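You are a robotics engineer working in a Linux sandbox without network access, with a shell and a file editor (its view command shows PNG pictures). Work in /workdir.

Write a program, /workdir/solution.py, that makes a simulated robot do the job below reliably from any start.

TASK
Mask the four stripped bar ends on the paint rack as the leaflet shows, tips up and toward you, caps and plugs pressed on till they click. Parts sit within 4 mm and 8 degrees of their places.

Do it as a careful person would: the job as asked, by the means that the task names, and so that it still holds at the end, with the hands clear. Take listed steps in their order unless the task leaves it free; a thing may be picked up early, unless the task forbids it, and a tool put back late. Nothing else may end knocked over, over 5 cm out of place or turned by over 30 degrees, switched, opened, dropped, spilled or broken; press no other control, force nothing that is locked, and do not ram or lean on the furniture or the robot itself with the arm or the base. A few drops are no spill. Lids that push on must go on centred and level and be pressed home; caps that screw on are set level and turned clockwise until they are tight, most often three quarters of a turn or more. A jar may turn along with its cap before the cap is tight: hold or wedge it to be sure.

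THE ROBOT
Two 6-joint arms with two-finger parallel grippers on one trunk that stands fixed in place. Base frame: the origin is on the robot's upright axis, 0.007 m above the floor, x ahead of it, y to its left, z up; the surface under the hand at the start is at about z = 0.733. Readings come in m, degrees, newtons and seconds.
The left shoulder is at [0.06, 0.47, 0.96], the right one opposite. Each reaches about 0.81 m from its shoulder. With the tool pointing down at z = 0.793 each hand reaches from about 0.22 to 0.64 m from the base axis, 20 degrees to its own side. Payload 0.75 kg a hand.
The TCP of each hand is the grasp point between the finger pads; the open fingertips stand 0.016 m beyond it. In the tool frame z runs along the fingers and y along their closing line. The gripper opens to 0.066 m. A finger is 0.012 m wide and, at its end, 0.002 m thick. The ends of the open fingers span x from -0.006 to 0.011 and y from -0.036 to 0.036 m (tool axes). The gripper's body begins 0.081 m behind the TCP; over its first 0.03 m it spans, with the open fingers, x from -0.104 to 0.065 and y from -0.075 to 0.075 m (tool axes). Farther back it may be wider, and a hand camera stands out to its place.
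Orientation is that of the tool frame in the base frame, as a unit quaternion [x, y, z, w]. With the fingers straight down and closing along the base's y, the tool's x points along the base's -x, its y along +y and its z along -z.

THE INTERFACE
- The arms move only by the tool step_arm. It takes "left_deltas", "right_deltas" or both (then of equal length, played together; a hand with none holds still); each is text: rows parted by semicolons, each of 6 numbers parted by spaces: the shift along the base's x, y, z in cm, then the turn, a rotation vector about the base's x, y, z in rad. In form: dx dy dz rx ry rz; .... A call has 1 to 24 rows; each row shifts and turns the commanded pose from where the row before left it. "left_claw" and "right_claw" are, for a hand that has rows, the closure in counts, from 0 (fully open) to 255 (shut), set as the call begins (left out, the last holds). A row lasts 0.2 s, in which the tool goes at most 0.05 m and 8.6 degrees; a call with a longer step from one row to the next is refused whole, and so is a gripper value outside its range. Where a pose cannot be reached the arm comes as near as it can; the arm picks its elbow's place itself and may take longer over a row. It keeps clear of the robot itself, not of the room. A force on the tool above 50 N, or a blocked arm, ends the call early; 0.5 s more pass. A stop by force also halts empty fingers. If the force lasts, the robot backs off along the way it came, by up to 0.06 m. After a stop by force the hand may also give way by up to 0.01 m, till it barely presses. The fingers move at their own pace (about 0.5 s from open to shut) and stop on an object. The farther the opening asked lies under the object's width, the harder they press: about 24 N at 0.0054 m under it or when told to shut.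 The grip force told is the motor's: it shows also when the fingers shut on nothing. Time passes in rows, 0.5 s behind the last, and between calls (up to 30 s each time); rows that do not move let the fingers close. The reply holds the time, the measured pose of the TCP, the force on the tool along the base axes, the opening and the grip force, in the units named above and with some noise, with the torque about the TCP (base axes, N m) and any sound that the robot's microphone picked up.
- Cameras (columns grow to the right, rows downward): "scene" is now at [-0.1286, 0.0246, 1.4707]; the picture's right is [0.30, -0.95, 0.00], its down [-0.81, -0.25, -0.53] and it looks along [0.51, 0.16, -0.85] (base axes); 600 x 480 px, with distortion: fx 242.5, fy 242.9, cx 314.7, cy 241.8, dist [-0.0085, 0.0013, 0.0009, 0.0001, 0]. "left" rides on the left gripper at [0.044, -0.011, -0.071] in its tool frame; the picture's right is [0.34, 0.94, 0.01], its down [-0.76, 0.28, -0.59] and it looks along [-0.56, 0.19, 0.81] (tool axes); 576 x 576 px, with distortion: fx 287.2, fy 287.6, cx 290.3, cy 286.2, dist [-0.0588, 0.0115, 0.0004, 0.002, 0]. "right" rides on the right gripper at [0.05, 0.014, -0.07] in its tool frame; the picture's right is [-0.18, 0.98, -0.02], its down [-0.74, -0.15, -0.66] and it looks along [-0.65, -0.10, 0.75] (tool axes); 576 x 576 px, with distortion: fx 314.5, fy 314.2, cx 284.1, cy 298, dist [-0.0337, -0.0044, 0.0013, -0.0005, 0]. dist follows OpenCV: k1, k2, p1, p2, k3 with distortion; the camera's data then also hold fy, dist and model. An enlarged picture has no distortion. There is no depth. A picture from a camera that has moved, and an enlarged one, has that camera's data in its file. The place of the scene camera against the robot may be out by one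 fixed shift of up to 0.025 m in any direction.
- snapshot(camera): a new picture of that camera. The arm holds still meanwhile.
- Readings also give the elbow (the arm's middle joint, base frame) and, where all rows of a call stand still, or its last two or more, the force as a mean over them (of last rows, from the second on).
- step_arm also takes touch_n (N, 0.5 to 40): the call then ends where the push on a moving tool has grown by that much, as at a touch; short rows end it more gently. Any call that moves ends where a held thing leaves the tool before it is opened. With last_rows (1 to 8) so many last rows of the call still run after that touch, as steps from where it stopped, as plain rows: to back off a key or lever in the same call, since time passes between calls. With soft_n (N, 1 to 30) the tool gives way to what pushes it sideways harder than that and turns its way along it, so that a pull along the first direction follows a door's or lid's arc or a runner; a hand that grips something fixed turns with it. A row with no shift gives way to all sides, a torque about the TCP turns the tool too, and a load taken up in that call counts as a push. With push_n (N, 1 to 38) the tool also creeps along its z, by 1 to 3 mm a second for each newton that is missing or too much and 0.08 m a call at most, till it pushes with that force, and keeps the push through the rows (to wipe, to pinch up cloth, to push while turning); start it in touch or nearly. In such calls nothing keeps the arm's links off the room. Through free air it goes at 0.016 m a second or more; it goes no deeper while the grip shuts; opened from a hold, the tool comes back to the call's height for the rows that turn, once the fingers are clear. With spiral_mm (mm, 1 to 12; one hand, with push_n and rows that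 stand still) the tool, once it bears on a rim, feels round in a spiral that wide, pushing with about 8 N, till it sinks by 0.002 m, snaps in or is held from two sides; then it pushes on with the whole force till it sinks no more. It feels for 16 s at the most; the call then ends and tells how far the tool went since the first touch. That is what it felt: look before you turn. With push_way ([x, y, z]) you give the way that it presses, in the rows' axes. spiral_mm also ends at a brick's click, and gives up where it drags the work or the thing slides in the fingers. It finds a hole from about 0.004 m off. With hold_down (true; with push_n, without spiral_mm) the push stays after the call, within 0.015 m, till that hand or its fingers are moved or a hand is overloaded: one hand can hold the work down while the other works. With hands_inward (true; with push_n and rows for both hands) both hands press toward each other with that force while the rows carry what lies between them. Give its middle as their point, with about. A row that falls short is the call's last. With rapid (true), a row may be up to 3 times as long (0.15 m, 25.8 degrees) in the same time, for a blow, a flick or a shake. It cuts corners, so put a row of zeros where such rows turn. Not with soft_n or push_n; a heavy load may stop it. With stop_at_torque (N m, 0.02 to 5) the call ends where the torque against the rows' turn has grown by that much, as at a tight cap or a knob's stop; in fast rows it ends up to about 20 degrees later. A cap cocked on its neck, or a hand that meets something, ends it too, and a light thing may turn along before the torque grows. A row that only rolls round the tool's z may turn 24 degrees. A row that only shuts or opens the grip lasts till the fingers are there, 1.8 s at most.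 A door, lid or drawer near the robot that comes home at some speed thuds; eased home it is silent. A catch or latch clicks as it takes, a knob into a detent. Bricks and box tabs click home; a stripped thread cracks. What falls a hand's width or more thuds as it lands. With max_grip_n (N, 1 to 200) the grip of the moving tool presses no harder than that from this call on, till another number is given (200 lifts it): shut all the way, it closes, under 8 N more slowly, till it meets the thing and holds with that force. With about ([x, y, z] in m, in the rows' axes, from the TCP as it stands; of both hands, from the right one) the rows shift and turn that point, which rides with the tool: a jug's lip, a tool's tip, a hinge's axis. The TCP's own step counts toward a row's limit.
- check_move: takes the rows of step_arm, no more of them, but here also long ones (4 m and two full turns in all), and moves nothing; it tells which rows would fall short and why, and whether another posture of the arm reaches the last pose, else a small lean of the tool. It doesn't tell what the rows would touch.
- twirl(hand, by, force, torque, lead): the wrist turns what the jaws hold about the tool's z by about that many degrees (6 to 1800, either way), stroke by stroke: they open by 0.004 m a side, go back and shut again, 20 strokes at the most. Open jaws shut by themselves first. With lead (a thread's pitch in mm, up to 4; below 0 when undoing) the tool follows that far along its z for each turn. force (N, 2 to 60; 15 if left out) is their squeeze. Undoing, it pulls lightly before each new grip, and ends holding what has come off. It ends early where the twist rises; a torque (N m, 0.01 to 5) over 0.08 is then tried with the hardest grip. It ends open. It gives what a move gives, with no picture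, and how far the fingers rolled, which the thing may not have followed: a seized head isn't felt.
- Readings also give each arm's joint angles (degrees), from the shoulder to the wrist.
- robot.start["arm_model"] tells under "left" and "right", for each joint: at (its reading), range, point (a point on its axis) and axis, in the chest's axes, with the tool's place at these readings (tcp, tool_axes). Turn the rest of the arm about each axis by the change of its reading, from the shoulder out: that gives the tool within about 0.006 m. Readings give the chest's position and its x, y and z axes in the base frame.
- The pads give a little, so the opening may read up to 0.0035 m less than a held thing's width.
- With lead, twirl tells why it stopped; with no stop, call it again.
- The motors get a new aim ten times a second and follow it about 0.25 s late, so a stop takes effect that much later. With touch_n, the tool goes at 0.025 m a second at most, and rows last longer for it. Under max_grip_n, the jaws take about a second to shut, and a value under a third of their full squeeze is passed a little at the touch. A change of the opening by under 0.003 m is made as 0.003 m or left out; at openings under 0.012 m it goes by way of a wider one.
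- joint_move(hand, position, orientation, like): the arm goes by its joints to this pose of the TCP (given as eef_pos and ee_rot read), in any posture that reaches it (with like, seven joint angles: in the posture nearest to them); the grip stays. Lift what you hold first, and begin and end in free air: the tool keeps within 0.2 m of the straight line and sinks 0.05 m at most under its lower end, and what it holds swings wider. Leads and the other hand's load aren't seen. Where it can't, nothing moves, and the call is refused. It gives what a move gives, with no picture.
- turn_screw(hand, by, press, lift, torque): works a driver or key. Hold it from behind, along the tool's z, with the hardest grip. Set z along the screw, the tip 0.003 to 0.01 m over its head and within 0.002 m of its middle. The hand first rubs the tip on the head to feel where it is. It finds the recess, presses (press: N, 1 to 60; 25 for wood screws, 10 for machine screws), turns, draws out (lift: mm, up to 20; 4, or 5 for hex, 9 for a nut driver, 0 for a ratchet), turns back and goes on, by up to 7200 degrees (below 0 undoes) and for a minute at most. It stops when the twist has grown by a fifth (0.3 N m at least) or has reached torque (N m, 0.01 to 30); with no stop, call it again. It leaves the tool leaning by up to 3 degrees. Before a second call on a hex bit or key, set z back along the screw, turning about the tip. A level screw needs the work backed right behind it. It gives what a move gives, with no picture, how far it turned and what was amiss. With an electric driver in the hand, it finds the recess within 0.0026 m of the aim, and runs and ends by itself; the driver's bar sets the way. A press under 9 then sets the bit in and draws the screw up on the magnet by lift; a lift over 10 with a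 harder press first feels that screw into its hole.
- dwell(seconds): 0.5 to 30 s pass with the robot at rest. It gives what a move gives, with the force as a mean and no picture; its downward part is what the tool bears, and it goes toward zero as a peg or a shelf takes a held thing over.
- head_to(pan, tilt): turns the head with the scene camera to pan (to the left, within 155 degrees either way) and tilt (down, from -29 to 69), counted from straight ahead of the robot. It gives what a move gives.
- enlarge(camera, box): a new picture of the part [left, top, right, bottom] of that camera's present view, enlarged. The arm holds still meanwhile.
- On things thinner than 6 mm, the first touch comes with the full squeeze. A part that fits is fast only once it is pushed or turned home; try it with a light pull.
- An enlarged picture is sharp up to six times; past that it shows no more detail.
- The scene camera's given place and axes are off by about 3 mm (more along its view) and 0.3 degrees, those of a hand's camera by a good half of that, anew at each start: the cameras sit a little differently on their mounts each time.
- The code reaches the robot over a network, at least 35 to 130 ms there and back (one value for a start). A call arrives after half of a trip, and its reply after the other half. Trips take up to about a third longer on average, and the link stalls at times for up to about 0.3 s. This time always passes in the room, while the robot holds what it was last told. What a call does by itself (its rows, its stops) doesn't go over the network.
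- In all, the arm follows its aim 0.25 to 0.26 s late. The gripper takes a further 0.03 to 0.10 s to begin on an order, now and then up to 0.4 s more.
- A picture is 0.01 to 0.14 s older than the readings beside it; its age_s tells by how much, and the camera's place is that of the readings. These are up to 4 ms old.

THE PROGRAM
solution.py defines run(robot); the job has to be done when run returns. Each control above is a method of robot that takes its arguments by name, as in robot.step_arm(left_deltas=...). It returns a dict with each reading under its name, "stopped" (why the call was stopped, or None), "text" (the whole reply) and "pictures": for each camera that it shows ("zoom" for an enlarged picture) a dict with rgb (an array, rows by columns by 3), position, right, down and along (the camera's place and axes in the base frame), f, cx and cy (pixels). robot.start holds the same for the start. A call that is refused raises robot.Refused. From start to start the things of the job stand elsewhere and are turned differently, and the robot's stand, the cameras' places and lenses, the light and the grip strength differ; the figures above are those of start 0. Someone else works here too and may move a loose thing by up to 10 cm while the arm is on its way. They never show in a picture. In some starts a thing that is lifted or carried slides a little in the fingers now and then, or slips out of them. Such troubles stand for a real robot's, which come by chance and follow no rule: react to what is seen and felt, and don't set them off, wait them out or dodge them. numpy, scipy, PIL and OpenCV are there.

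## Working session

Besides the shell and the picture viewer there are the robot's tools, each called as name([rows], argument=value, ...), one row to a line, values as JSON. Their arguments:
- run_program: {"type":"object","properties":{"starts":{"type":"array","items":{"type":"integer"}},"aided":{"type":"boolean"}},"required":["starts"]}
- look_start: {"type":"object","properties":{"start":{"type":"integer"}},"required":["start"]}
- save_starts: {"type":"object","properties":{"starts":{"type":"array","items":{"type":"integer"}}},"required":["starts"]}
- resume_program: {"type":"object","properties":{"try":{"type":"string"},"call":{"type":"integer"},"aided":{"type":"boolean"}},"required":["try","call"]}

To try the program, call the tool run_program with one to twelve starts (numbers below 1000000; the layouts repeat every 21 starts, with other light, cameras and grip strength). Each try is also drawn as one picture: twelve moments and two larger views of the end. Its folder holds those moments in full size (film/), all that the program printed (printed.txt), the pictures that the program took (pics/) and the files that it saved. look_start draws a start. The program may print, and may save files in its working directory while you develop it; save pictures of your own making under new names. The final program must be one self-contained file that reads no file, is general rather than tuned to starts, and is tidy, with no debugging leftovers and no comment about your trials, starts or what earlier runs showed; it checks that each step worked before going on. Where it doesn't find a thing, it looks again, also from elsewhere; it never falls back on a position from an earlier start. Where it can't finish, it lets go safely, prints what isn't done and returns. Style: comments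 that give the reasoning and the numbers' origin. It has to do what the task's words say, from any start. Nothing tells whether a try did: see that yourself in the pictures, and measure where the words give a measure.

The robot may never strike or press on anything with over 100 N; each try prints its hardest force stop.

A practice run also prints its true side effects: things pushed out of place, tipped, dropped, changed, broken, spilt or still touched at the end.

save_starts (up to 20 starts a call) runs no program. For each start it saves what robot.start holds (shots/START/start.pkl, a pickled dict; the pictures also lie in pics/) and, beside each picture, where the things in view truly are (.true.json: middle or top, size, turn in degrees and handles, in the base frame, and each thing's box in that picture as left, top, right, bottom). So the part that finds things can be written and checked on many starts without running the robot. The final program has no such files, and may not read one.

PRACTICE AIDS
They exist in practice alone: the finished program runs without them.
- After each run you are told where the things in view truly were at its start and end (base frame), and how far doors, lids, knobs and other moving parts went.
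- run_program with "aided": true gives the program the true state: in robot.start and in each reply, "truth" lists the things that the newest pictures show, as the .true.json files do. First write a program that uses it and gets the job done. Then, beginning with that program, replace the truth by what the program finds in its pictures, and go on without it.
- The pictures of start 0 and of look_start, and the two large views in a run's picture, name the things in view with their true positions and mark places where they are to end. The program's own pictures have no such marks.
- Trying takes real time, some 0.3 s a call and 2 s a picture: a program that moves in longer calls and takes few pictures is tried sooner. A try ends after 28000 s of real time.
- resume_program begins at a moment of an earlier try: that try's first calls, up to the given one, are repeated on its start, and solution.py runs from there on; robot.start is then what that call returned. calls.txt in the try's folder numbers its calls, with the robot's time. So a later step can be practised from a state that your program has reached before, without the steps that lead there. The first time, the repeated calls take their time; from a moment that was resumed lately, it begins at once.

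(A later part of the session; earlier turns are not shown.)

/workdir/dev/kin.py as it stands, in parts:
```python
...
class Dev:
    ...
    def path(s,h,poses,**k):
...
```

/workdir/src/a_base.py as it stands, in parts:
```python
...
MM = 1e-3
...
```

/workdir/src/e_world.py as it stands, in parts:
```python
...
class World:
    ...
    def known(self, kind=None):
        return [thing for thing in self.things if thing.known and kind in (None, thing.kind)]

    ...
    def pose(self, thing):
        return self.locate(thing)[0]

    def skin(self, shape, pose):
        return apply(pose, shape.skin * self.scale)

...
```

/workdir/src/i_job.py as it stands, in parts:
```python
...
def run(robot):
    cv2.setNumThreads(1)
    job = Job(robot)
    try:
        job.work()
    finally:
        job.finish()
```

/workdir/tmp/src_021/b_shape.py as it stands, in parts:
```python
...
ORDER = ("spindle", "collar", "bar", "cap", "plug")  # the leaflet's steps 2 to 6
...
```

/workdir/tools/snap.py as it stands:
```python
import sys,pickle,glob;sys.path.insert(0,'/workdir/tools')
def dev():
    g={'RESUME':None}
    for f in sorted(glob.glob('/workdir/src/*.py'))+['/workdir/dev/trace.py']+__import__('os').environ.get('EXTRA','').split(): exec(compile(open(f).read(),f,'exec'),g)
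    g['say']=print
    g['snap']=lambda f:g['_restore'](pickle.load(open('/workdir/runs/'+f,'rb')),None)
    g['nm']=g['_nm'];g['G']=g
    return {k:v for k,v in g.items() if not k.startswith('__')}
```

```bash
cd /workdir && sed -n '1,/^class Station/p' src/g_plan.py
```

```text
# ---------------------------------------------------------------- planning

class Clutter:
    """All that is on the table besides the job's things, as an upper bound on its height."""
    CELL = 4  # mm

    def __init__(self, world, picture):
        view = TopView(world, picture)
        size = (view.SIZE[1] // self.CELL, view.SIZE[0] // self.CELL)
        light = np.log(cv2.resize(view.rgb, size, interpolation=cv2.INTER_AREA) + 8.0)
        covered = cv2.erode(cv2.resize(view.covered, size), np.ones((3, 3))) > 0
        # Most of the middle is bare table. Shadows dim it, but hardly change its tint.
        light -= np.median(light[35:110, 60:-60].reshape(-1, 3), 0)
        brightness = light.mean(2)
        bare = (np.linalg.norm(light - brightness[..., None], axis=2) < .1) & (brightness > -.8) & (brightness < .5)
        ours = np.zeros(bare.shape, np.uint8)
        for thing in world.known():
            pixels = view.pixels(world.skin(thing.shape, world.pose(thing))) / self.CELL
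            ours[tuple(np.clip(pixels, 0, np.subtract(size, 1)).astype(int).T[::-1])] = 1
        bare = np.uint8(bare & covered) | cv2.dilate(ours, np.ones((7, 7)))
        self.bare = cv2.morphologyEx(cv2.morphologyEx(bare, cv2.MORPH_CLOSE, np.ones((3, 3))),
                                     cv2.MORPH_OPEN, np.ones((3, 3)))
        # Nothing stands before the table's near edge. Elsewhere a thing can be only as tall
        # as the column over its place shows no bare table behind it.
        taken = np.uint8((self.bare == 0) & (np.maximum.accumulate(self.bare, 0) > 0) & covered)
        nadir = (view.eye[:2] - view.CORNER)[::-1] / MM / self.CELL
        column, self.height = taken.copy(), np.zeros(bare.shape, np.float32)
        for height in np.arange(.01, .3, .01):
            self.height[column > 0] = height
            zoom = view.magnification(height)
            column &= cv2.warpAffine(taken, np.c_[np.eye(2) * zoom, nadir * (1 - zoom)], size,
                                     flags=cv2.INTER_NEAREST | cv2.WARP_INVERSE_MAP, borderValue=1)
        self.height = cv2.dilate(self.height, np.ones((5, 5)))

    def cells(self, points):
        cells = (points[:, :2] - TopView.CORNER) / MM / self.CELL
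        return tuple(np.clip(cells, 0, np.subtract(self.bare.shape, 1)).astype(int).T)


def hull_points(corners, spacing):
    """Points about that far apart all over the convex hull of the corners."""
    points = []
    for a, b, c in corners[ConvexHull(corners).simplices]:
        u, v = np.meshgrid(*(steps(0, 1, spacing / 2 / np.linalg.norm(edge)) for edge in (b - a, c - a)))
        inside = u + v <= 1
        points.append(a + np.outer(u[inside], b - a) + np.outer(v[inside], c - a))
    points = np.vstack([corners] + points)
    return points[np.unique(np.round(points / spacing), axis=0, return_index=True)[1]]


def box_points(box, spacing):
    return hull_points(np.array([(x, y, z) for x in box[0] for y in box[1] for z in box[2]]), spacing)


FINGER_POINTS = hull_points(FINGER_CORNERS, 7 * MM)
BODY_POINTS = np.vstack([box_points(box, 14 * MM) for box in HAND_BOXES])
CAMERA_POINTS = box_points(MM * np.array([(-16, 15), (-11, 11), (-24, 4)]), 8 * MM)  # round its lens


def body_points(world, side):
    return np.vstack([BODY_POINTS, CAMERA_POINTS + world.mounts[side][:3, 3]])


def finger_points(opening):
    finger = FINGER_POINTS + EY * opening / 2
    return np.vstack([finger, finger * [1, -1, 1]])


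# For each kind, in mm: the width where it is gripped, and the heights between which the fingertips stay.
WIDTH = {"spindle": 21.1, "collar": 6.0, "bar": 21.6, "cap": 32.1, "plug": 21.7}
GRIP_BAND = {"spindle": (38, 62), "collar": (3.3, 5.3), "cap": (4, 12), "plug": (STEM + 3, 23)}
PAD = np.array([3.5, 0, 10]) * MM  # the middle of the pads' ends in the tool frame
TIP_CORNERS = np.array([[-2.5, 0, 15.7], [10, 0, 15.7]]) * MM
PLAY = 5 * MM                      # each open finger's distance from the part
HOVER = 45 * MM                    # the fingers are clear of any part this far back from its grip

# Ways to have the fingers at a part: its poses in the tool frame (n x 4 x 4), their costs and openings.
Ways = namedtuple("Ways", "held costs openings")


def tool_turn(pitch, spin=0, roll=0):
    return rot(EX * roll * DEG) @ rot(EZ * spin * DEG) @ rot(EY * (180 - pitch) * DEG)


def round_grasps(kind, scale):
    """The pads close across the body, and the tool leans by a pitch about their line.

    The rack lies beyond the reach of an upright tool, so parts are taken at the lean they go on
    with. The steep pitches are for parts that lie on their side or their top.
    """
    low, high = np.array(GRIP_BAND[kind]) * scale * MM
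    # A shallow grip helps where room is short. The shallowest reaches over the rack to what is right behind it.
    for pitch, shallow in [*product(range(-56, 57, 8), (0, 1)), *product(range(28, 57, 4), (1.6,))]:
        R = tool_turn(pitch)
        height = low + shallow * .45 * (high - low) - ((TIP_CORNERS - PAD) @ R[2]).min()
        grip, cost = np.array([shallow * pitch / 24 * MM, 0, height]), .6 * (pitch / 45) ** 2 + shallow ** 2
        if kind == "plug":  # at a pitch of -24 the camera looks along the plug, which then hides the tube's mouth
            cost += (max(26 - abs(pitch + 24), 0) / 8) ** 2
        if kind == "collar":
            # The rubber ring is taken by its wall, to stay round. Only a fingertip's lower corner reaches it.
            back = (R @ [6 * MM * np.clip(pitch / 45, -1, 1), 0, 5.7 * MM])[0]
            yield from ((grip + (-back, wall * scale * MM, 0), R, cost) for wall in (-13, 13))
        else:
            yield grip, R, cost
    for pitch, sign in product((72, 90, 108, 124, 132), () if kind == "collar" else (1, -1)):
        R = tool_turn(pitch * sign)
        yield EZ * (high - ((TIP_CORNERS - PAD) @ R[2]).max() if pitch > 120 else (low + high) / 2), R, 1


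def bar_grasps(scale):
    """The pads close across the level tube, best at the centre of gravity, 50 mm from the ring's axis.

    The rolls past 45 degrees are for a bar end that lies on its side or its back.
    """
    upright = product((36, 50, 62), (0, 180), range(-32, 33, 8), range(-48, 49, 8))
    fallen = product((50,), (0, 180), (-150, -120, -90, -75, -60, 60, 75, 90, 120, 150, 180), range(-40, 41, 20))
    for x, spin, roll, pitch in [*upright, *fallen]:
        R, up = tool_turn(pitch, spin, roll), rot(EX * roll * DEG)[:, 2]
        sky = rot(EX * round(roll / 90) * 90 * DEG)[:, 2]
        # The lower fingertip has to clear the table, and both have to reach past the tube's middle.
        lowest = ((TUBE_HEIGHT if sky[2] > .5 else 14) * scale * MM + ((TIP_CORNERS - PAD) @ R.T @ sky).min()
                  - abs(R[:, 1] @ sky) * (TUBE_RADIUS * scale * MM + PLAY + 2 * MM))
        rise = max(0, 3 * MM - lowest) / (up @ sky)
        past = -((TIP_CORNERS - PAD) @ R.T @ up).min() - rise
        if past > 2 * MM:
            # Leaning over the bar's tip, the camera looks into its mouth and misses the ring and the spindle.
            blind = (max(pitch - 16, 0) / 9) ** 2 if spin else 0
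            cost = (.4 * (np.arccos(min(up @ sky, 1)) / (20 * DEG)) ** 2 + .5 * (pitch / 45) ** 2 + blind
                    + .6 * (x != 50) + max(0, 2 - past / (2.5 * MM)))
            yield np.array([x, 0, TUBE_HEIGHT]) * scale * MM + up * rise, R, cost


def grasps(kind, scale):
    grips, turns, costs = zip(*(bar_grasps(scale) if kind == "bar" else round_grasps(kind, scale)))
    held = [inverse(frame(grip - R @ PAD, R)) for grip, R in zip(grips, turns)]
    # Each grasp comes twice: where room is short the fingers open just over half as far.
    openings = WIDTH[kind] * scale * MM + 2 * PLAY * np.repeat([1, .55], len(held))
    return Ways(np.array(held + held), np.r_[costs, np.add(costs, 2.5)], openings)


# For pressing, in mm: the height of the top, and the radius at which the fingertips bear on it.
PRESSED_TOP = {"cap": (CAP_HEIGHT, 0), "collar": (COLLAR_HEIGHT, 14.2)}


def presses(kind, scale):
    """The fingertips' outer corners bear on the middle of a cap, or on two points of a collar's rim."""
    height, radius = np.array(PRESSED_TOP[kind]) * scale * MM
    pitches, angles = np.array(list(product(range(16, 57, 8), np.arange(15, 166, 15) * DEG if radius else [0]))).T
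    held = [inverse(frame([radius * np.cos(angle), 0, height] - R @ TIP_CORNERS[1], R))
            for R, angle in zip(map(tool_turn, pitches), angles)]
    return Ways(np.array(held), (pitches / 35) ** 2, np.maximum(2 * radius * np.sin(angles) - 2 * MM, 6 * MM))


def press_stroke(world, thing):
    """The level poses that stand for a mounted cap or collar at the start and end of a press, and its top's slope.

    The first has its rim at the high side's place. The last is centred, and lower than the part's middle.
    """
    height, radius = np.array(PRESSED_TOP[thing.kind]) * world.scale * MM
    seat = world.seat(thing.kind, thing.seat)
    local = inverse(seat) @ world.pose(thing)
    top, uphill = apply(local, EZ * height), -local[:3, 2] * [1, 1, 0]
    first = top + radius * (unit(EZ - local[:3, 2] * local[2, 2]) - unit(uphill)) - EZ * height
    last = EZ * (top[2] - height - 3 * MM) if radius else np.r_[first[:2], min(first[2] - MM, 0)]
    return seat @ frame(first), seat @ frame(last), seat[:3, :3] @ uphill


def posture_cost(q, spare=1):
    """Keeps away from a stretched elbow and a straight wrist, where small moves go badly."""
    elbow, wrist = q[..., 2] / DEG, abs(q[..., 4]) / DEG
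    cost = ((np.maximum(60 - elbow, 0) / 18) ** 2 + (np.maximum(elbow - 140, 0) / 15) ** 2
            + (np.maximum(30 - wrist, 0) / 15) ** 2 + .1 * q[..., 3] ** 2 + .05 * q[..., 5] ** 2)
    margin = spare * np.array([8, 1, 8, 8, 8, 8]) * DEG
    fine = ((q > JOINT_LOW + margin) & (q < JOINT_HIGH - margin)).all(-1) & (elbow > 22 + 6 * spare) & (wrist > 5 + 5 * spare)
    return np.where(fine, cost, np.inf)


class Room:
    """What the hand has to keep clear of: the table, the clutter, the things and the parts planned as (kind, seat)."""

    def __init__(self, world, clutter, without=(), planned=()):
        self.world, self.clutter = world, clutter
        bodies = [(thing.shape, world.pose(thing)) for thing in world.known() if thing not in without and not thing.hand]
        bodies += [(SHAPES[kind], world.seat(kind, number)) for kind, number in planned]
        self.points = np.vstack([world.skin(shape, pose) for shape, pose in bodies])
        self.tree = cKDTree(self.points, balanced_tree=False, compact_nodes=True)
        self.top = self.points[:, 2].max()

    def gaps(self, points):
        """Each point's distance from the table and the things, up to 25 mm."""
        gaps = np.minimum(points[:, 2] - self.world.table, .025)
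        low = points[:, 2] < self.top + .025
        gaps[low] = np.minimum(gaps[low], self.tree.query(points[low], distance_upper_bound=.025)[0])
        return gaps

    def in_clutter(self, points):
        """How deep the points reach under the clutter's greatest possible height."""
        height = self.clutter.height[self.clutter.cells(points)]
        return (height - (points[:, 2] - self.world.table))[height > 0].max(initial=0)

    def hand_cost(self, side, tool, opening, way_out):
        """What it costs to have the open hand there and along its way out."""
        hand = np.vstack([finger_points(opening), body_points(self.world, side)])
        tips = np.tile(hand[:, 2] > -25 * MM, 3)
        points = np.vstack([apply(tool, hand) + way_out * part for part in (0, .35, 1)])
        gaps = self.gaps(points)
        # The fingertips are placed to about 1 mm; the rest is known and modelled less well.
        tip_gap, other_gap, depth = gaps[tips].min() - 1.2 * MM, gaps[~tips].min() - 4 * MM, self.in_clutter(points)
        if min(tip_gap, other_gap) < 0:
            return np.inf
        return np.exp(-tip_gap / (1.5 * MM)) + 3 * np.exp(-other_gap / (4 * MM)) + (depth > 0) * (3 + depth / .01)


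def way_up(tools):
    """From a grip to where the hand hovers: as straight up as it can while the part is between the pads."""
    closing = tools[..., :3, 1]
    return unit(EZ - closing * closing[..., 2:]) * HOVER


def way_off(world, kind, seat):
    """From a seat back to where the part hangs 18 mm clear of it."""
    return seat[:3, 2] * (TRAVEL[kind] * world.scale + 18) * MM


def let_go_at(world, kind):
    """How far short of home a part is let go. A collar has a finger in it, and slides down by itself."""
    return (TRAVEL[kind] * world.scale - 2.6) * MM if kind == "collar" else 0


class Station:
```

```bash
cd /workdir && export OMP_NUM_THREADS=1 && cat > tools/last.py <<'EOF'
# last.py run... : crop of the last overview round the loose, not upright part
import sys,glob;sys.path.insert(0,'/workdir/tools')
from snap import *;globals().update(dev())
ims=[]
for r in sys.argv[1:]:
    f=sorted(glob.glob('/workdir/runs/%s/s0*.pkl'%r)+glob.glob('/workdir/runs/%s/s1*.pkl'%r))[-1];J=snap(f.split('runs/')[1]);W=J.world
    for t in W.known():
        if t.kind in ORDER and t.seat is None:
            T=W.pose(t)
            if T[2,2]<.98 or T[2,3]>W.table+.008: print(r,f[-9:],nm(t),T[:3,3].round(3),'x',T[:3,0].round(2),'z',T[:3,2].round(2),'low %.1f'%((W.skin(t.shape,T)[:,2].min()-W.table)/MM),'rack',W.pose(W.rack)[:3,3].round(3))
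    o=[f for f in sorted(glob.glob('/workdir/runs/%s/o*.jpg'%r))[::-1] if cv2.imread(f).shape[1]>1000][0];im=cv2.imread(o);print(o,im.shape);ims.append(im)
    if len(ims)>5: break
EOF
sed -i 's/o=\[f for f in sorted(\(.*\))\[::-1\] if cv2.imread(f).shape\[1\]>1000\]\[0\]/o=next(f for f in sorted(\1)[::-1] if cv2.imread(f).shape[1]>1000)/' tools/last.py; python tools/last.py 027_start300 027_start301 027_start302 027_start304; python -c "
import cv2;print(cv2.imread('runs/027_start300/film.png').shape,cv2.imread('runs/027_start300/film/11_926s.png').shape)"
```

```text
/workdir/runs/027_start300/o0625.jpg (615, 1709, 3)
027_start301 s0175.pkl spindle2 [0.545 0.07  0.749] x [-0.01  0.08 -1.  ] z [ 0.13 -0.99 -0.08] low 0.2 rack [ 0.599 -0.019  0.734]
/workdir/runs/027_start301/o0175.jpg (611, 1690, 3)
/workdir/runs/027_start302/o0585.jpg (615, 1706, 3)
027_start304 s0529.pkl bar3 [ 0.643 -0.082  0.808] x [-0.95 -0.27 -0.17] z [ 0.04  0.43 -0.9 ] low 4.4 rack [ 0.608 -0.028  0.745]
/workdir/runs/027_start304/o0529.jpg (616, 1692, 3)
(1000, 1280, 3) (400, 640, 3)
```

```bash
cd /workdir && python - <<'EOF'
import cv2,numpy as np
fs=['027_start300/o0625','027_start301/o0175','027_start302/o0585','027_start304/o0529']
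cx=[1080,820,1200,930]
ims=[cv2.resize(cv2.imread('runs/%s.jpg'%f)[30:330,c-200:c+200],None,fx=1.7,fy=1.7,interpolation=cv2.INTER_CUBIC) for f,c in zip(fs,cx)]
cv2.imwrite('tmp/v.png',np.vstack([np.hstack(ims[:2]),np.hstack(ims[2:])]))
EOF
```

```text
(no output)
```

View /workdir/tmp/v.png

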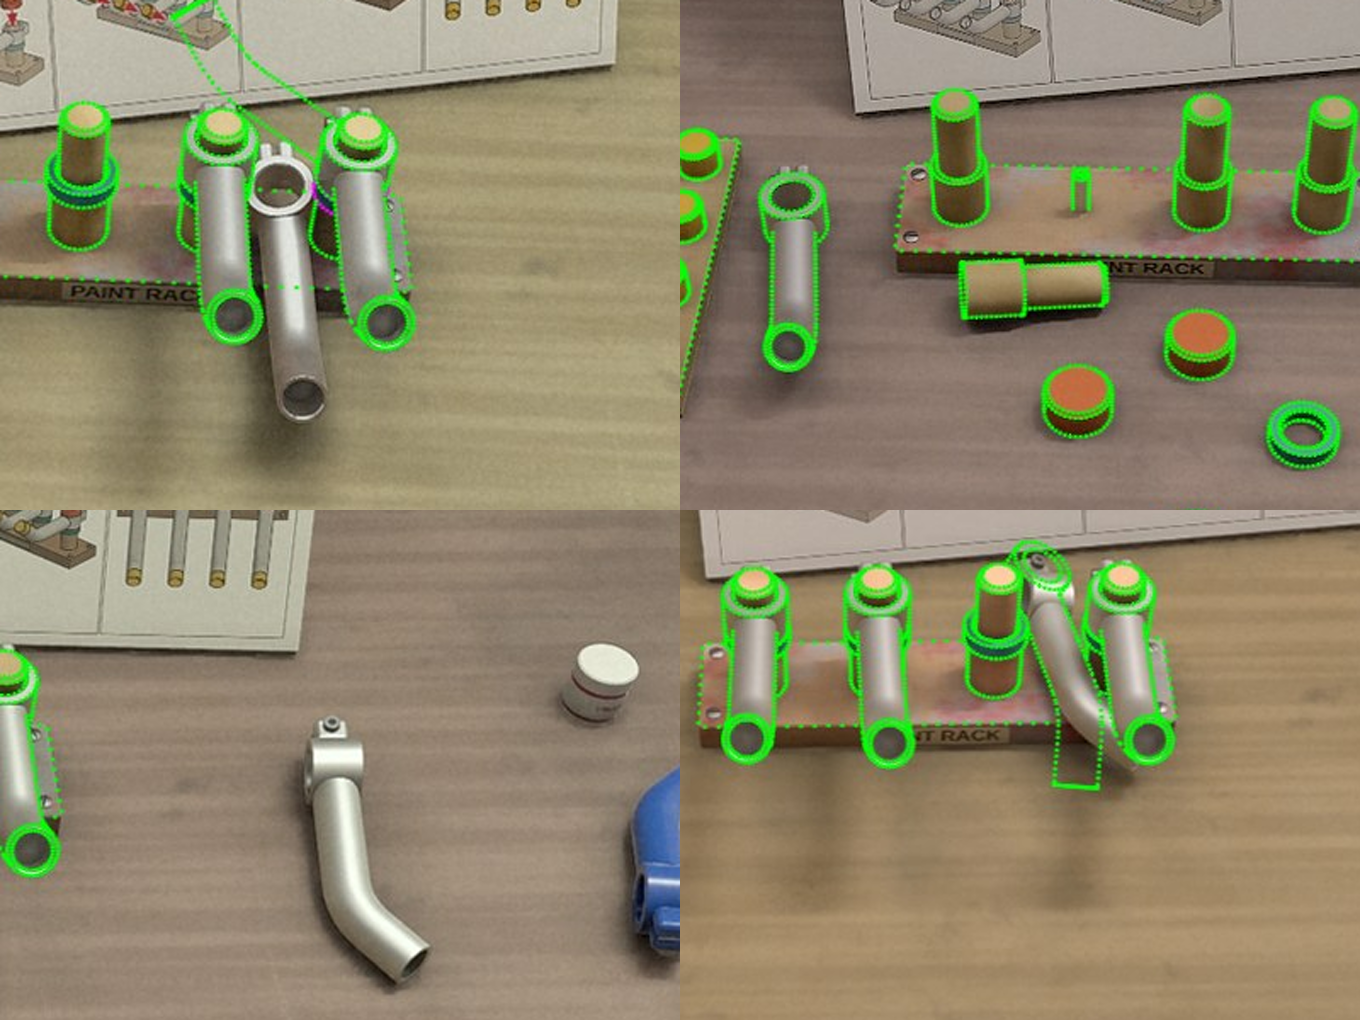

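```bash
cd /workdir && cat src/d_picture.py
```

```text
# ---------------------------------------------------------------- pictures

def edge_field(image):
    """Direction of the colour edge at each pixel, as (cos, sin) of twice its normal's angle.

    The length saturates toward 1 from about 2.5 grey levels a pixel, a few times the grain,
    so that faint and strong edges count alike and clutter averages out to zero.
    """
    smooth = cv2.GaussianBlur(image.astype(np.float32), (0, 0), .8)
    gx = cv2.Sobel(smooth, -1, 1, 0, scale=1 / 8)
    gy = cv2.Sobel(smooth, -1, 0, 1, scale=1 / 8)
    xx, yy, xy = (cv2.transform(g, np.ones((1, 3))) for g in (gx * gx, gy * gy, gx * gy))
    norm = xx + yy + 3 * 2.5 ** 2
    return (xx - yy) / norm, 2 * xy / norm


def sample(image, pixels):
    """Image values at pixel positions of any shape (..., 2)."""
    grid = pixels.reshape(len(pixels), -1, 2).astype(np.float32)
    values = cv2.remap(image, grid, None, cv2.INTER_LINEAR, borderMode=cv2.BORDER_REPLICATE)
    return values.reshape(pixels.shape[:-1] + image.shape[2:])


def peaks(scores, floor, apart):
    """Local maxima above floor as (score, column, row), best first."""
    top = cv2.dilate(scores, np.ones((2 * apart + 1,) * 2))
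    rows, columns = np.nonzero((scores >= top) & (scores > floor))
    return sorted(zip(scores[rows, columns], columns, rows), reverse=True)


def told_pose(data):
    """A camera's pose as the robot tells it (x right, y down, z along the view)."""
    u, _, vt = np.linalg.svd(np.c_[data["right"], data["down"], data["along"]])
    return frame(data["position"], u @ vt)


class Picture:
    """An undistorted picture. Poses in here are a shape's pose in the camera's frame,
    with lengths divided by the things' common scale, which one picture cannot tell."""

    def __init__(self, camera, data):
        self.camera = camera
        self.rgb = np.ascontiguousarray(data["rgb"], np.uint8)
        self.smooth = cv2.GaussianBlur(self.rgb, (0, 0), .8)
        self.f = data["f"]
        self.centre = np.array([data["cx"], data["cy"]]) - .5  # counted from the first pixel's middle
        self.size = np.array(self.rgb.shape[1::-1])
        self.told = told_pose(data)
        self.covers = []  # what may hide things: owner, corners in the picture, test of points

    def project(self, points):
        return self.f * points[..., :2] / np.maximum(points[..., 2:], 1e-3) + self.centre

    def inside(self, pixels, border=4):
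        return ((pixels > border) & (pixels < self.size - 1 - border)).all(-1)

    def shows(self, points, owner=None):
        """Which points (camera's frame) are in the picture and hidden by no other thing."""
        pixels = self.project(points)
        shown = self.inside(pixels) & (points[:, 2] > .01)
        for other, low, high, hides in self.covers:
            near = shown & ((pixels > low) & (pixels < high)).all(1)
            if other is not owner and near.any():
                shown[near] = ~hides(points[near])
        return shown

    def outline(self, shape, pose, owner=None):
        """Visible edge points (shape's frame), their pixels and their normals in the picture."""
        points, tangents = shape.outline(inverse(pose)[:3, 3])
        placed = apply(pose, points)
        shown = self.shows(placed, owner)
        pixels = self.project(placed[shown])
        run = unit(self.project(placed[shown] + 1e-4 * tangents[shown] @ pose[:3, :3].T) - pixels)
        return points[shown], pixels, run[:, ::-1] * [1, -1]

    def shift_scores(self, pixels, normals, reach, pixels_per_mm):
        """How well an outline agrees with the picture's edges for each shift up to `reach` pixels.

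        Works at 2 pixels a mm at most, where the models' small errors don't matter.
        Returns the scores and the size of their cells in pixels.
        """
        step = max(1.0, pixels_per_mm / 2)
        cells = int(reach / step) + 1
        origin = pixels.min(0) - (cells + 4) * step
        at = np.round((pixels - origin) / step).astype(int)
        source = self.rgb if step < 2 else cv2.blur(self.rgb, (int(step) | 1,) * 2)
        patch = cv2.warpAffine(source, np.c_[np.eye(2) * step, origin], tuple(map(int, at.max(0) + cells + 5)),
                               flags=cv2.INTER_LINEAR | cv2.WARP_INVERSE_MAP, borderMode=cv2.BORDER_REPLICATE)
        cos, sin = edge_field(patch)
        scores = np.zeros((2 * cells + 1,) * 2, np.float32)
        for (u, v), (nx, ny) in zip(at.tolist(), normals.tolist()):
            window = slice(v - cells, v + cells + 1), slice(u - cells, u + cells + 1)
            scores += (nx * nx - ny * ny) * cos[window] + 2 * nx * ny * sin[window]
        return scores / len(at), step

    def nearest_edges(self, pixels, normals, reach, width):
        """Offset along each normal to the likeliest edge within reach, and that edge's clearness (0..1)."""
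        offsets = np.arange(-int(reach) - 2, int(reach) + 3.0)
        along = np.linspace(-width, width, 5)[:, None] * (normals[:, None, None, ::-1] * [1, -1])
        strip = sample(self.smooth, pixels[:, None, None] + offsets[:, None, None] * normals[:, None, None] + along)
        profile = strip.mean(2)
        slope = np.linalg.norm(profile[:, 2:] - profile[:, :-2], axis=2) / 2
        before, here, after = slope[:, :-2], slope[:, 1:-1], slope[:, 2:]
        offsets = offsets[2:-2]
        merit = ((here >= before) & (here > after)) * np.sqrt(here) * np.exp(-(offsets / reach) ** 2)
        pick = np.arange(len(pixels)), merit.argmax(1)
        before, here, after = before[pick], here[pick], after[pick]
        fraction = np.clip((after - before) / np.maximum(4 * here - 2 * before - 2 * after, 1e-6), -.5, .5)
        return offsets[pick[1]] + fraction, (merit[pick] > 0) * here ** 2 / (here ** 2 + 2.5 ** 2)

    def fit(self, shape, pose, freedom, owner=None):
        """Pull a nearly right pose onto the picture's edges; freedom is the covariance of its twist."""
        total = np.zeros(6)
        for slack in (2.2, 1.6, 1.2, 1.0, 1.0):
            points, pixels, normals = self.outline(shape, pose, owner)
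            if len(points) < 12:
                return None
            placed = apply(pose, points)
            per_mm = self.f * MM / placed[:, 2].mean()
            # Edges scatter by about 0.4 pixels, and the models are good to about 0.1 mm.
            sigma = np.hypot(.4, .1 * per_mm)
            offset, clear = self.nearest_edges(pixels, normals, 3.5 * sigma * slack, max(1.0, per_mm))
            pull = np.c_[normals * self.f, -(normals * (pixels - self.centre)).sum(1)] / placed[:, 2:]
            A = np.c_[pull, np.cross(placed - pose[:3, 3], pull)] / sigma
            offset /= sigma
            step = np.zeros(6)
            for soft in (3.0, 2.0, 1.5):
                weight = clear / (1 + ((offset - A @ step) / (soft * slack)) ** 2) ** 2
                information = A.T @ (A * weight[:, None])
                step = np.linalg.solve(np.eye(6) + freedom @ information, freedom @ A.T @ (weight * offset) - total)
            total += step
            pose = nudged(pose, step)
        left = offset - A @ step
        quality = np.mean(clear * np.exp(-(left / 1.5) ** 2 / 2))
        return Sighting(pose, information, A.T @ (weight * left), quality, len(points), placed.mean(0))

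    def best_fit(self, shape, poses, reach, freedom, owner=None, tries=3):
        """The best fit from several rough poses, each of which may be off by `reach` across the view."""
        starts, best = [], None
        for choice, pose in enumerate(poses):
            points, pixels, normals = self.outline(shape, pose, owner)
            if len(points) >= 20:
                depth = apply(pose, points)[:, 2].mean()
                scores, step = self.shift_scores(pixels, normals, reach * self.f / depth, MM * self.f / depth)
                _, score, _, cell = cv2.minMaxLoc(scores)
                shift = (np.array(cell) - len(scores) // 2) * step * depth / self.f
                starts.append((score * len(points) ** .25, choice, shifted(pose, np.r_[shift, 0])))
        for _, choice, pose in sorted(starts, reverse=True)[:tries]:
            sighting = self.fit(shape, pose, freedom, owner)
            if sighting and not (best and best.merit >= sighting.merit):
                best, sighting.choice = sighting, choice
        return best


class Sighting:
    """A shape's fitted pose in one picture, with how firmly the picture holds each direction."""

    def __init__(self, pose, information, pull, quality, count, middle):
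        self.pose = pose
        self.choice = 0                      # which of the rough poses it was fitted from
        self.quality = quality               # the share of its outline that lies on edges
        self.merit = quality * count ** .25  # the same, with a longer outline counting for more
        # Shading and blur shift all edges of an outline together, which no number of points
        # averages out: about 0.1 mm across the view, 0.7 % in distance and 0.5 degrees.
        bias = spread(.1, .5)
        bias[:3, :3] += np.outer(middle, middle) * .007 ** 2 + np.eye(3) * (middle @ middle) * 2e-4 ** 2
        carry = lever(pose[:3, 3] - middle)
        damping = np.linalg.inv(np.eye(6) + information @ carry @ bias @ carry.T)
        information = damping @ information
        self.root = np.linalg.cholesky((information + information.T) / 2 + np.eye(6)).T
        self.rest = np.linalg.solve(self.root.T, damping @ pull)

    def misfit(self, pose):
        """How far a pose is from what was seen, in standard deviations (6 numbers)."""
        return self.rest - self.root @ twist_between(self.pose, pose)
```

```bash
cd /workdir && cat src/e_world.py; cat tools/rep.py tools/replay.py | cut -c1-260
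```

```text
# ---------------------------------------------------------------- what is known

class Thing:
    def __init__(self, kind, slot):
        self.kind, self.shape, self.slot = kind, SHAPES[kind], slot
        self.turn = np.eye(3)  # the orientation that its slot's small turn is counted from
        self.hand = None       # the side that holds it; its slot is then in that tool's frame
        self.seat = None       # the number of the pin that it is mounted over
        self.home = False      # seen to be all the way on
        self.known = False


class World:
    """One Kalman filter over the arms' and cameras' errors and the poses of all things.

    The true tool lies degrees away from its reading, but nearly all of that is a fixed offset of
    each joint, which pictures of known things reveal. The rest, the "wobble", is remembered only
    as long as the hand stays near the same place.
    """
    OFFSETS = {"left": slice(0, 6), "right": slice(6, 12)}
    WOBBLE = {"left": slice(12, 18), "right": slice(18, 24)}
    MOUNT = {"left": slice(24, 30), "right": slice(30, 36), "scene": slice(36, 42)}
    TABLE, SCALE = 42, 43
    WOBBLE_SPREAD = spread(.5, .12)

    def __init__(self, start):
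        kinds = ["rack", "holder"] + 4 * list(ORDER)
        self.things = [Thing(kind, slice(44 + 6 * i, 50 + 6 * i)) for i, kind in enumerate(kinds)]
        self.rack, self.holder = self.things[:2]
        self.joints, self.opening, self.squeeze, self.last_look = {}, {}, {}, {}
        self.at_pin, self.snaps, self.pops = None, Counter(), Counter()  # sounds, by the pin being worked at
        self.read(start)
        self.mounts = {side: inverse(arm_pose(side, self.joints[side])[0]) @ told_pose(start["pictures"][side])
                       for side in SIDES}  # each hand camera's pose in its tool's frame, as told
        self.x = np.zeros(44 + 6 * len(kinds))
        self.x[[self.TABLE, self.SCALE]] = .74, 1.01
        self.P = np.zeros((len(self.x),) * 2)
        # The spreads are a little wider than the errors that the robot's description names.
        for side in SIDES:
            self.loosen(self.OFFSETS[side], np.diag(np.array([.8, .5, .5, 2.5, 1.5, 2]) * DEG) ** 2)
            self.loosen(self.WOBBLE[side], self.WOBBLE_SPREAD)
            self.loosen(self.MOUNT[side], spread(1.6, .2))
        self.loosen(self.MOUNT["scene"], spread(14, 1.2))
        self.P[self.TABLE, self.TABLE], self.P[self.SCALE, self.SCALE] = .012 ** 2, .06 ** 2

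    @property
    def table(self):
        return self.x[self.TABLE]

    @property
    def scale(self):
        return self.x[self.SCALE]

    def known(self, kind=None):
        return [thing for thing in self.things if thing.known and kind in (None, thing.kind)]

    def missing(self, kind):
        return [thing for thing in self.things if thing.kind == kind and not thing.known]

    def held(self, side):
        return next((thing for thing in self.known() if thing.hand == side), None)

    def read(self, reply):
        for side in SIDES:
            self.joints[side] = read_joints(reply, side)
            self.opening[side], self.squeeze[side] = reply[side + "_grip_width"], reply[side + "_gripper_force"]
        self.hear(reply)

    def hear(self, reply):
        """A cap or plug snaps as it takes, and pops if it comes loose again."""
        heard = str(reply.get("heard"))
        self.snaps[self.at_pin] += heard.count("snap") + heard.count("click")
        self.pops[self.at_pin] += heard.count("pop")

    def clicks_owed(self, number):
        """How many of the cap and plug over this pin are not known to be fast."""
        return sum(bool(self.mounted(kind, number)) for kind in CLICKING) - self.snaps[number] + self.pops[number]

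    def loosen(self, slot, covariance):
        self.P[slot, slot] += covariance

    # Each of the next four returns a pose and its twist per entry of the state.

    def tool(self, side):
        T, per_joint = arm_pose(side, self.joints[side] + self.x[self.OFFSETS[side]])
        J = np.zeros((6, len(self.x)))
        J[:, self.OFFSETS[side]], J[:, self.WOBBLE[side]] = per_joint, np.eye(6)
        return nudged(T, self.x[self.WOBBLE[side]]), J

    def _carried(self, side, local, slot):
        tool, J = self.tool(side) if side else (np.eye(4), np.zeros((6, len(self.x))))
        T = tool @ nudged(local, self.x[slot])
        J = lever(T[:3, 3] - tool[:3, 3]) @ J
        J[:, slot] = both(tool)
        return T, J

    def camera(self, picture):
        name = picture.camera
        if name == "scene":
            return self._carried(None, picture.told, self.MOUNT[name])
        return self._carried(name, self.mounts[name], self.MOUNT[name])

    def locate(self, thing):
        return self._carried(thing.hand, frame(R=thing.turn), thing.slot)

    def pose(self, thing):
        return self.locate(thing)[0]

    def skin(self, shape, pose):
        return apply(pose, shape.skin * self.scale)

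    def _relative(self, viewer, thing):
        (A, JA), (B, JB) = viewer, self.locate(thing)
        return inverse(A) @ B, both(A.T) @ (JB - lever(B[:3, 3] - A[:3, 3]) @ JA)

    def expected(self, picture, thing):
        """The thing's pose as the picture should show it, and its twist per entry of the state."""
        T, J = self._relative(self.camera(picture), thing)
        T[:3, 3] /= self.scale
        J[:3, self.SCALE] -= T[:3, 3]
        J[:3] /= self.scale
        return T, J

    def to_picture(self, picture, pose):
        T = inverse(self.camera(picture)[0]) @ pose
        return frame(T[:3, 3] / self.scale, T[:3, :3])

    def from_picture(self, picture, pose):
        return self.camera(picture)[0] @ frame(pose[:3, 3] * self.scale, pose[:3, :3])

    def mounted(self, kind, number):
        return next((thing for thing in self.known(kind) if thing.seat == number), None)

    def is_covered(self, thing):
        """Whether another part is mounted on top of this one."""
        return (thing.seat is not None and thing.kind not in CLICKING
                and any(self.mounted(kind, thing.seat) for kind in ORDER[ORDER.index(thing.kind) + 1:]))

    def loose(self, kind):
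        return [thing for thing in self.known(kind) if thing.seat is None]

    def open_seats(self, kind):
        return [number for number in range(4) if not self.mounted(kind, number)]

    def seat_on(self, kind, number):
        """What a part is mounted on, and its pose in that thing's frame (unscaled)."""
        if kind == "spindle":
            return self.rack, frame((pin_foot(number) + (PIN_HEIGHT - TRAVEL[kind]) * EZ) * MM)
        if kind == "plug":
            home = on_bend(BEND) + (TIP_LENGTH - STEM) * TIP_AXIS
            return self.mounted("bar", number), frame(home * MM, rot(EY * (np.pi / 2 - BEND)))
        return self.mounted("spindle", number), frame(EZ * (SPINDLE_HEIGHT - TRAVEL[kind]) * MM, rot(EZ * np.pi))

    def seat(self, kind, number):
        """A part's pose when it is home. What isn't mounted yet is taken to be in its place."""
        base, local = self.seat_on(kind, number)
        under = self.pose(base) if base else self.seat("bar" if kind == "plug" else "spindle", number)
        pose = under @ frame(local[:3, 3] * self.scale, local[:3, :3])
        # A bar end is square to the rack, whichever way its spindle is turned.
        return spun(pose, self.pose(self.rack) @ local) if kind == "bar" else pose

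    def proud(self, thing):
        """How far a mounted part is short of home."""
        return (inverse(self.seat(thing.kind, thing.seat)) @ self.pose(thing))[2, 3]

    def skew(self, bar):
        """The angle by which a mounted bar end is off square."""
        return heading((inverse(self.seat("bar", bar.seat)) @ self.pose(bar))[:3, 0])

    def _put(self, thing, pose, J, noise, hand=None):
        """Forget where the thing was. J tells what its new pose depends on."""
        linked = J @ self.P
        self.P[thing.slot], self.P[:, thing.slot] = linked, linked.T
        self.P[thing.slot, thing.slot] = linked @ J.T + noise
        self.x[thing.slot] = np.r_[pose[:3, 3], 0, 0, 0]
        thing.turn, thing.hand, thing.seat, thing.home, thing.known = pose[:3, :3].copy(), hand, None, False, True

    def put_on_table(self, thing, pose, doubt=30.0, lies_flat=True):
        J = np.zeros((6, len(self.x)))
        J[2, self.TABLE] = 1
        lift, tilt = (.2, .3) if lies_flat else (3, 6)
        self._put(thing, pose, J, spread([doubt, doubt, lift], [tilt, tilt, 3]))

    def put_on(self, thing, base, local, noise):
        """The thing sits on another, at `local` (unscaled) in that one's frame."""
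        T, J = self.locate(base)
        arm = T[:3, :3] @ local[:3, 3]
        J = lever(arm * self.scale) @ J
        J[:3, self.SCALE] += arm
        self._put(thing, frame(T[:3, 3] + arm * self.scale, (T @ local)[:3, :3]), J, noise)

    def put_in_hand(self, thing, side, held, noise):
        """The pads centre and square the thing; along them it stays where it was seen."""
        J = self._relative(self.tool(side), thing)[1]
        self._put(thing, held, J * np.array([1, 0, 1, 0, 1, 0])[:, None], noise, side)

    def put_on_seat(self, thing, number, pose):
        """The part is on its seat, at about this pose. All these fits have some play."""
        base = self.seat_on(thing.kind, number)[0]
        local = inverse(self.pose(base)) @ pose
        cocked = angle_between(pose[:3, 2], self.seat(thing.kind, number)[:3, 2]) > 5 * DEG
        noise = spread(2, 5) if cocked else spread([.4, .4, 2], [1.5, 1.5, 3])
        self.put_on(thing, base, frame(local[:3, 3] / self.scale, local[:3, :3]), both(pose) @ noise @ both(pose).T)
        thing.seat = number

    def swing(self, number, angle):
        """What is mounted over a pin was turned about it."""
        pivot = self.seat("bar", number)
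        for thing in self.known():
            if thing.seat == number:
                pose = pivot @ frame(R=rot(EZ * angle)) @ inverse(pivot) @ self.pose(thing)
                self.x[thing.slot], thing.turn = np.r_[pose[:3, 3], 0, 0, 0], pose[:3, :3]

    def jostle(self, number):
        """What is mounted over a pin was touched: it may have rocked in its play and swung round."""
        pivot = self.seat("bar", number)[:3, 3]
        J = np.zeros((len(self.x), 6))
        for thing in self.known():
            if thing.seat == number:
                J[thing.slot] = lever(self.pose(thing)[:3, 3] - pivot)
                self.loosen(thing.slot, spread(.3, .7))
        self.P += J @ spread(.3, [.8, .8, 3]) @ J.T

    def prepare(self, picture):
        """Let the wobble fade by the way gone since the last picture, and note what hides what."""
        side, picture.covers = picture.camera, []
        if side != "scene":
            way = twist_between(self.last_look.get(side, np.eye(4)), picture.told)
            keep = np.exp(-np.linalg.norm(way / np.repeat([.15, 30 * DEG], 3)) - .02)
            self.last_look[side], slot = picture.told, self.WOBBLE[side]
            self.x[slot] *= keep
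            self.P[slot] *= keep
            self.P[:, slot] *= keep
            self.loosen(slot, (1 - keep ** 2) * self.WOBBLE_SPREAD)
            mount, opening = nudged(self.mounts[side], self.x[self.MOUNT[side]]), self.opening[side]
            picture.covers.append((side, 0, picture.size,
                                   lambda points: behind_fingers(opening, mount[:3, 3], apply(mount, points))))
        for thing in self.known():
            self.add_cover(picture, thing)

    def add_cover(self, picture, thing):
        pose = self.expected(picture, thing)[0]
        pixels, back = picture.project(apply(pose, thing.shape.skin[::5])), inverse(pose)
        if picture.inside(pixels).any():
            picture.covers.append((thing, pixels.min(0) - 8, pixels.max(0) + 8,
                                   lambda points: thing.shape.hides(back[:3, 3], apply(back, points))))

    def absorb(self, picture, sightings):
        """Update the state from {thing: sighting}; returns those that agree with all the rest."""
        if not sightings:
            return {}
        before = self.x.copy()
        weights = np.ones(len(sightings))
        for _ in range(4):
            rows = [(sighting, *self.expected(picture, thing)) for thing, sighting in sightings.items()]
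            H = np.vstack([sighting.root @ J for sighting, _, J in rows])
            misfit = np.concatenate([sighting.misfit(T) for sighting, T, _ in rows]) + H @ (self.x - before)
            HP = H @ self.P
            gain = np.linalg.solve(HP @ H.T + np.diag(np.repeat(1 / weights, 6)), HP).T
            self.x = before + gain @ misfit
            squares = ((misfit - H @ (self.x - before)).reshape(-1, 6) ** 2).sum(1)
            weights = 1 / (1 + (squares / 25) ** 2)
        self.P -= gain @ HP
        self.P = (self.P + self.P.T) / 2
        return {thing: sighting for (thing, sighting), square in zip(sightings.items(), squares) if square < 80}

    def preview(self, side, q):
        """How the bearings of the things that a hand would see from these joint angles depend on the state."""
        now, self.joints[side] = self.joints[side], q
        camera, mount = self._carried(side, self.mounts[side], self.MOUNT[side]), self.mounts[side]
        self.joints[side] = now
        things = self.known()
        places = apply(inverse(camera[0]), np.array([self.x[thing.slot][:3] for thing in things]))
        shown = ((places[:, 2] < .38) & (abs(places[:, :2]).max(1) < .75 * places[:, 2])
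                 & ~behind_fingers(self.opening[side], mount[:3, 3], apply(mount, places)))
        return np.vstack([np.zeros((0, len(self.x)))] + [
            np.c_[np.eye(2), -places[i, :2] / places[i, 2]] @ self._relative(camera, things[i])[1][:3] / places[i, 2]
            for i in np.flatnonzero(shown)])

    def observe(self, picture, things, at_least=1):
        """Look for things where they are expected and learn from them; returns {thing: sighting}.

        While the camera's pose is vague only the small, round things match, and it takes several
        to be sure of them. They settle it, and a second round gets the long ones.
        """
        matched = self.match(picture, things)
        seen = self.absorb(picture, matched if len(matched) >= at_least else {})
        if seen:
            seen.update(self.absorb(picture, self.match(picture, [t for t in things if t not in seen])))
        return seen

    def sight(self, picture, thing, poses, reach, freedom=spread(2, 3), floor=.45):
        """The best fit to a thing that is near one of these poses, if its quality is over the floor."""
        poses = [self.to_picture(picture, pose) for pose in poses]
        sighting = picture.best_fit(thing.shape, poses, reach, freedom, thing, tries=4 + len(poses) // 50)
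        if (sighting and sighting.quality > floor and shows_colour(picture, thing, sighting.pose)
                and (thing.known or not is_double(picture, thing.kind, sighting.pose))):
            return sighting
        return None

    def in_view(self, picture, thing):
        """The thing's expected outline, if enough of it shows to know it by."""
        pose = self.expected(picture, thing)[0]
        if any(cover[0] is thing for cover in picture.covers) and picture.f * MM > .65 * pose[2, 3]:
            outline = picture.outline(thing.shape, pose, thing)
            if len(outline[0]) >= max(22, .1 * len(thing.shape.edges)):
                return outline
        return None

    def match(self, picture, things):
        entries, options, rows, noise = [], [], [], []
        for thing in things:
            outline = self.in_view(picture, thing)
            if outline is None:
                continue
            (points, pixels, normals), (pose, J) = outline, self.expected(picture, thing)
            middle = apply(pose, points).mean(0)
            per_m = picture.f / middle[2]
            row = per_m * np.c_[np.eye(2), -middle[:2] / middle[2]] @ (lever(middle - pose[:3, 3]) @ J)[:3]
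            reach = 3.5 * np.sqrt(np.diag(row @ self.P @ row.T).max()) + 2 * MM * per_m
            scores, step = picture.shift_scores(pixels, normals, min(reach, 90), MM * per_m)
            found = np.array(peaks(scores, .2, 2)[:6])
            if len(found):
                # A true outline scores 0.4 to 0.9 and clutter up to about 0.25.
                worth = 30 * (found[:, 0] - .15) * min(1, len(points) / 70) ** .5
                options.append(np.c_[worth, (found[:, 1:] - len(scores) // 2) * step])
                noise.append(np.linalg.inv(normals.T @ normals / len(normals) + .01 * np.eye(2)) * step ** 2)
                entries.append((thing, pose, J, per_m))
                rows.append(row)
        if not entries:
            return {}
        H = np.vstack(rows)
        S = H @ self.P @ H.T + block_diag(*noise)
        shifts = consistent_shifts(options, S, noise)
        if not shifts:
            return {}
        used = np.ravel([(2 * i, 2 * i + 1) for i in shifts])
        gain = np.linalg.solve(S[np.ix_(used, used)], H[used] @ self.P).T
        change, P = gain @ np.concatenate(list(shifts.values())), self.P - gain @ H[used] @ self.P
        sightings = {}
        for i, shift in shifts.items():
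            thing, pose, J, per_m = entries[i]
            start = shifted(nudged(pose, J @ change), np.r_[shift - rows[i] @ change, 0] / per_m)
            sighting = picture.fit(thing.shape, start, 2 * J @ P @ J.T + spread(.5, .7), thing)
            if sighting and sighting.quality > .33:
                sightings[thing] = sighting
        return sightings


def consistent_shifts(options, S, noise):
    """Choose at most one shift per thing, so that together they are likeliest.

    options holds rows (worth, du, dv) for each thing, S the joint covariance of all shifts.
    Each of the best rows is tried as a seed and then grown by whatever fits it best.
    """
    def grow(seed):
        mean, cov, chosen, total, offers = np.zeros(len(S)), S, {}, 0.0, seed
        while offers:
            gains = []
            for i, rows in offers.items():
                pair = slice(2 * i, 2 * i + 2)
                off, own = rows[:, 1:] - mean[pair], cov[pair, pair]
                gain = rows[:, 0] - (np.sum(off @ np.linalg.inv(own) * off, 1)
                                     + np.log(np.linalg.det(own) / np.linalg.det(noise[i]))) / 2
                gains.append((gain.max(), i, gain.argmax()))
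            gain, i, row = max(gains)
            if gain < 0:
                break
            pair, total, chosen[i] = slice(2 * i, 2 * i + 2), total + gain, offers[i][row, 1:]
            share = cov[:, pair] @ np.linalg.inv(cov[pair, pair])
            mean, cov = mean + share @ (chosen[i] - mean[pair]), cov - share @ cov[pair]
            offers = {j: rows for j, rows in enumerate(options) if j not in chosen}
        return total, chosen

    seeds = sorted(((row[0], i, j) for i, rows in enumerate(options) for j, row in enumerate(rows)), reverse=True)
    return max((grow({i: options[i][j:j + 1]}) for _, i, j in seeds[:8]), key=lambda result: result[0])[1]


# offline: J,args=at('020_start7','inspect0479') -> Job with the current code, fed by the recorded try
import sys,os,pickle,glob;sys.path.insert(0,'/workdir/tools')
from snap import *
from replay import Play
G=dev()['G'];globals().update({k:v for k,v in G.items() if not k.startswith('_')})
os.makedirs('/workdir/tmp/o',exist_ok=True);os.chdir('/workdir/tmp/o')
def quiet(): G['say']=lambda *a:None;G['_overlay']=lambda *a:None
def at(run,name):
    f='/workdir/data/rep/%s/%s.pkl'%(run,name);S=pickle.load(open(f if os.path.exists(f) else '/workdir/runs/%s/%s.pkl'%(run,name),'rb'));J=G['_restore'](S,Play(run,S['n']))
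    return J,[J.arms[a] if isinstance(a,str) else J.world.things[a] if isinstance(a,int) else a for a in S.get('args',[])]
# replay.py run : feeds the logged replies through the run's own solution.py; dumps data/rep/run/iNNNN.pkl (state before each inspect/take_stock/look_at_held) and colour samples
import sys,os,pickle,json,glob,shutil,cv2,numpy as np
def pic(f):
    d=json.load(open(f[:-3]+'json'));d['rgb']=cv2.imread(f)[:,:,::-1].copy();return d
class Play:
    class Refused(Exception): pass
    def __init__(s,run,n=0):
        s.d='/workdir/runs/'+run;s.L=pickle.load(open(s.d+'/log.pkl','rb'));s.n=n
        f=s.d+'/start.pkl';s.start=pickle.load(open(f if os.path.exists(f) else '/workdir/shots/%s/start.pkl'%run.split('start')[1],'rb'))
    def __getattr__(s,name):
        def f(**k):
            if s.n>=len(s.L): raise KeyboardInterrupt('end of log')
            nm,kk,r=s.L[s.n];s.n+=1
            if nm!=name: raise KeyboardInterrupt('diverged at %d %s/%s'%(s.n,nm,name))
            if name not in('enlarge','snapshot'): return dict(r,pictures={})
            F=sorted(glob.glob(s.d+'/pics/*.png'),key=lambda p:int(os.path.basename(p).split('_')[0]));p=F[-1-sum(l[0] in('enlarge','snapshot') for l in s.L[s.n:])]
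            return dict(r,pictures={os.path.basename(p)[:-4].split('_')[1]:pic(p)})
        return f
if __name__=='__main__':
    run=sys.argv[1];g={};exec(compile(open('/workdir/runs/%s/solution.py'%run).read(),'sol','exec'),g)
    out='/workdir/data/rep/'+run;shutil.rmtree(out,True);os.makedirs(out);os.chdir(out);g['_overlay']=lambda *a:None;D=g['_D'];J=g['Job'];W=g['World'];cols=[]
    def hook(name):
        f=getattr(J,name)
        def h(s,*a,**k):
            S=g['_snap'](s);S['args']=[x.side if isinstance(x,g['Arm']) else s.world.things.index(x) if isinstance(x,g['Thing']) else x for x in a];pickle.dump(S,open('%s%04d.pkl'%(name,D.n),'wb'));return f(s,*a,**k)
        setattr(J,name,h)
    for n in('inspect','take_stock','look_at_held','look_at_swing'): hook(n)
    ab=W.absorb
    def absorb(s,p,ss):
        r=ab(s,p,ss)
        for t,si in r.items():
            if t.kind in g['ORDER']:
                P=t.shape.skin[::7];P=g['apply'](si.pose,P[~t.shape.hides(g['inverse'](si.pose)[:3,3],P)]);px=p.project(P[p.shows(P,t)])
                if len(px): cols.append((t.kind,p.camera,D.n,si.quality,g['sample'](p.smooth,px)))
        return r
    W.absorb=absorb
    try: g['run'](Play(run))
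    except KeyboardInterrupt as e: print(e)
    pickle.dump(cols,open('cols.pkl','wb'));print(run,D.n)
```

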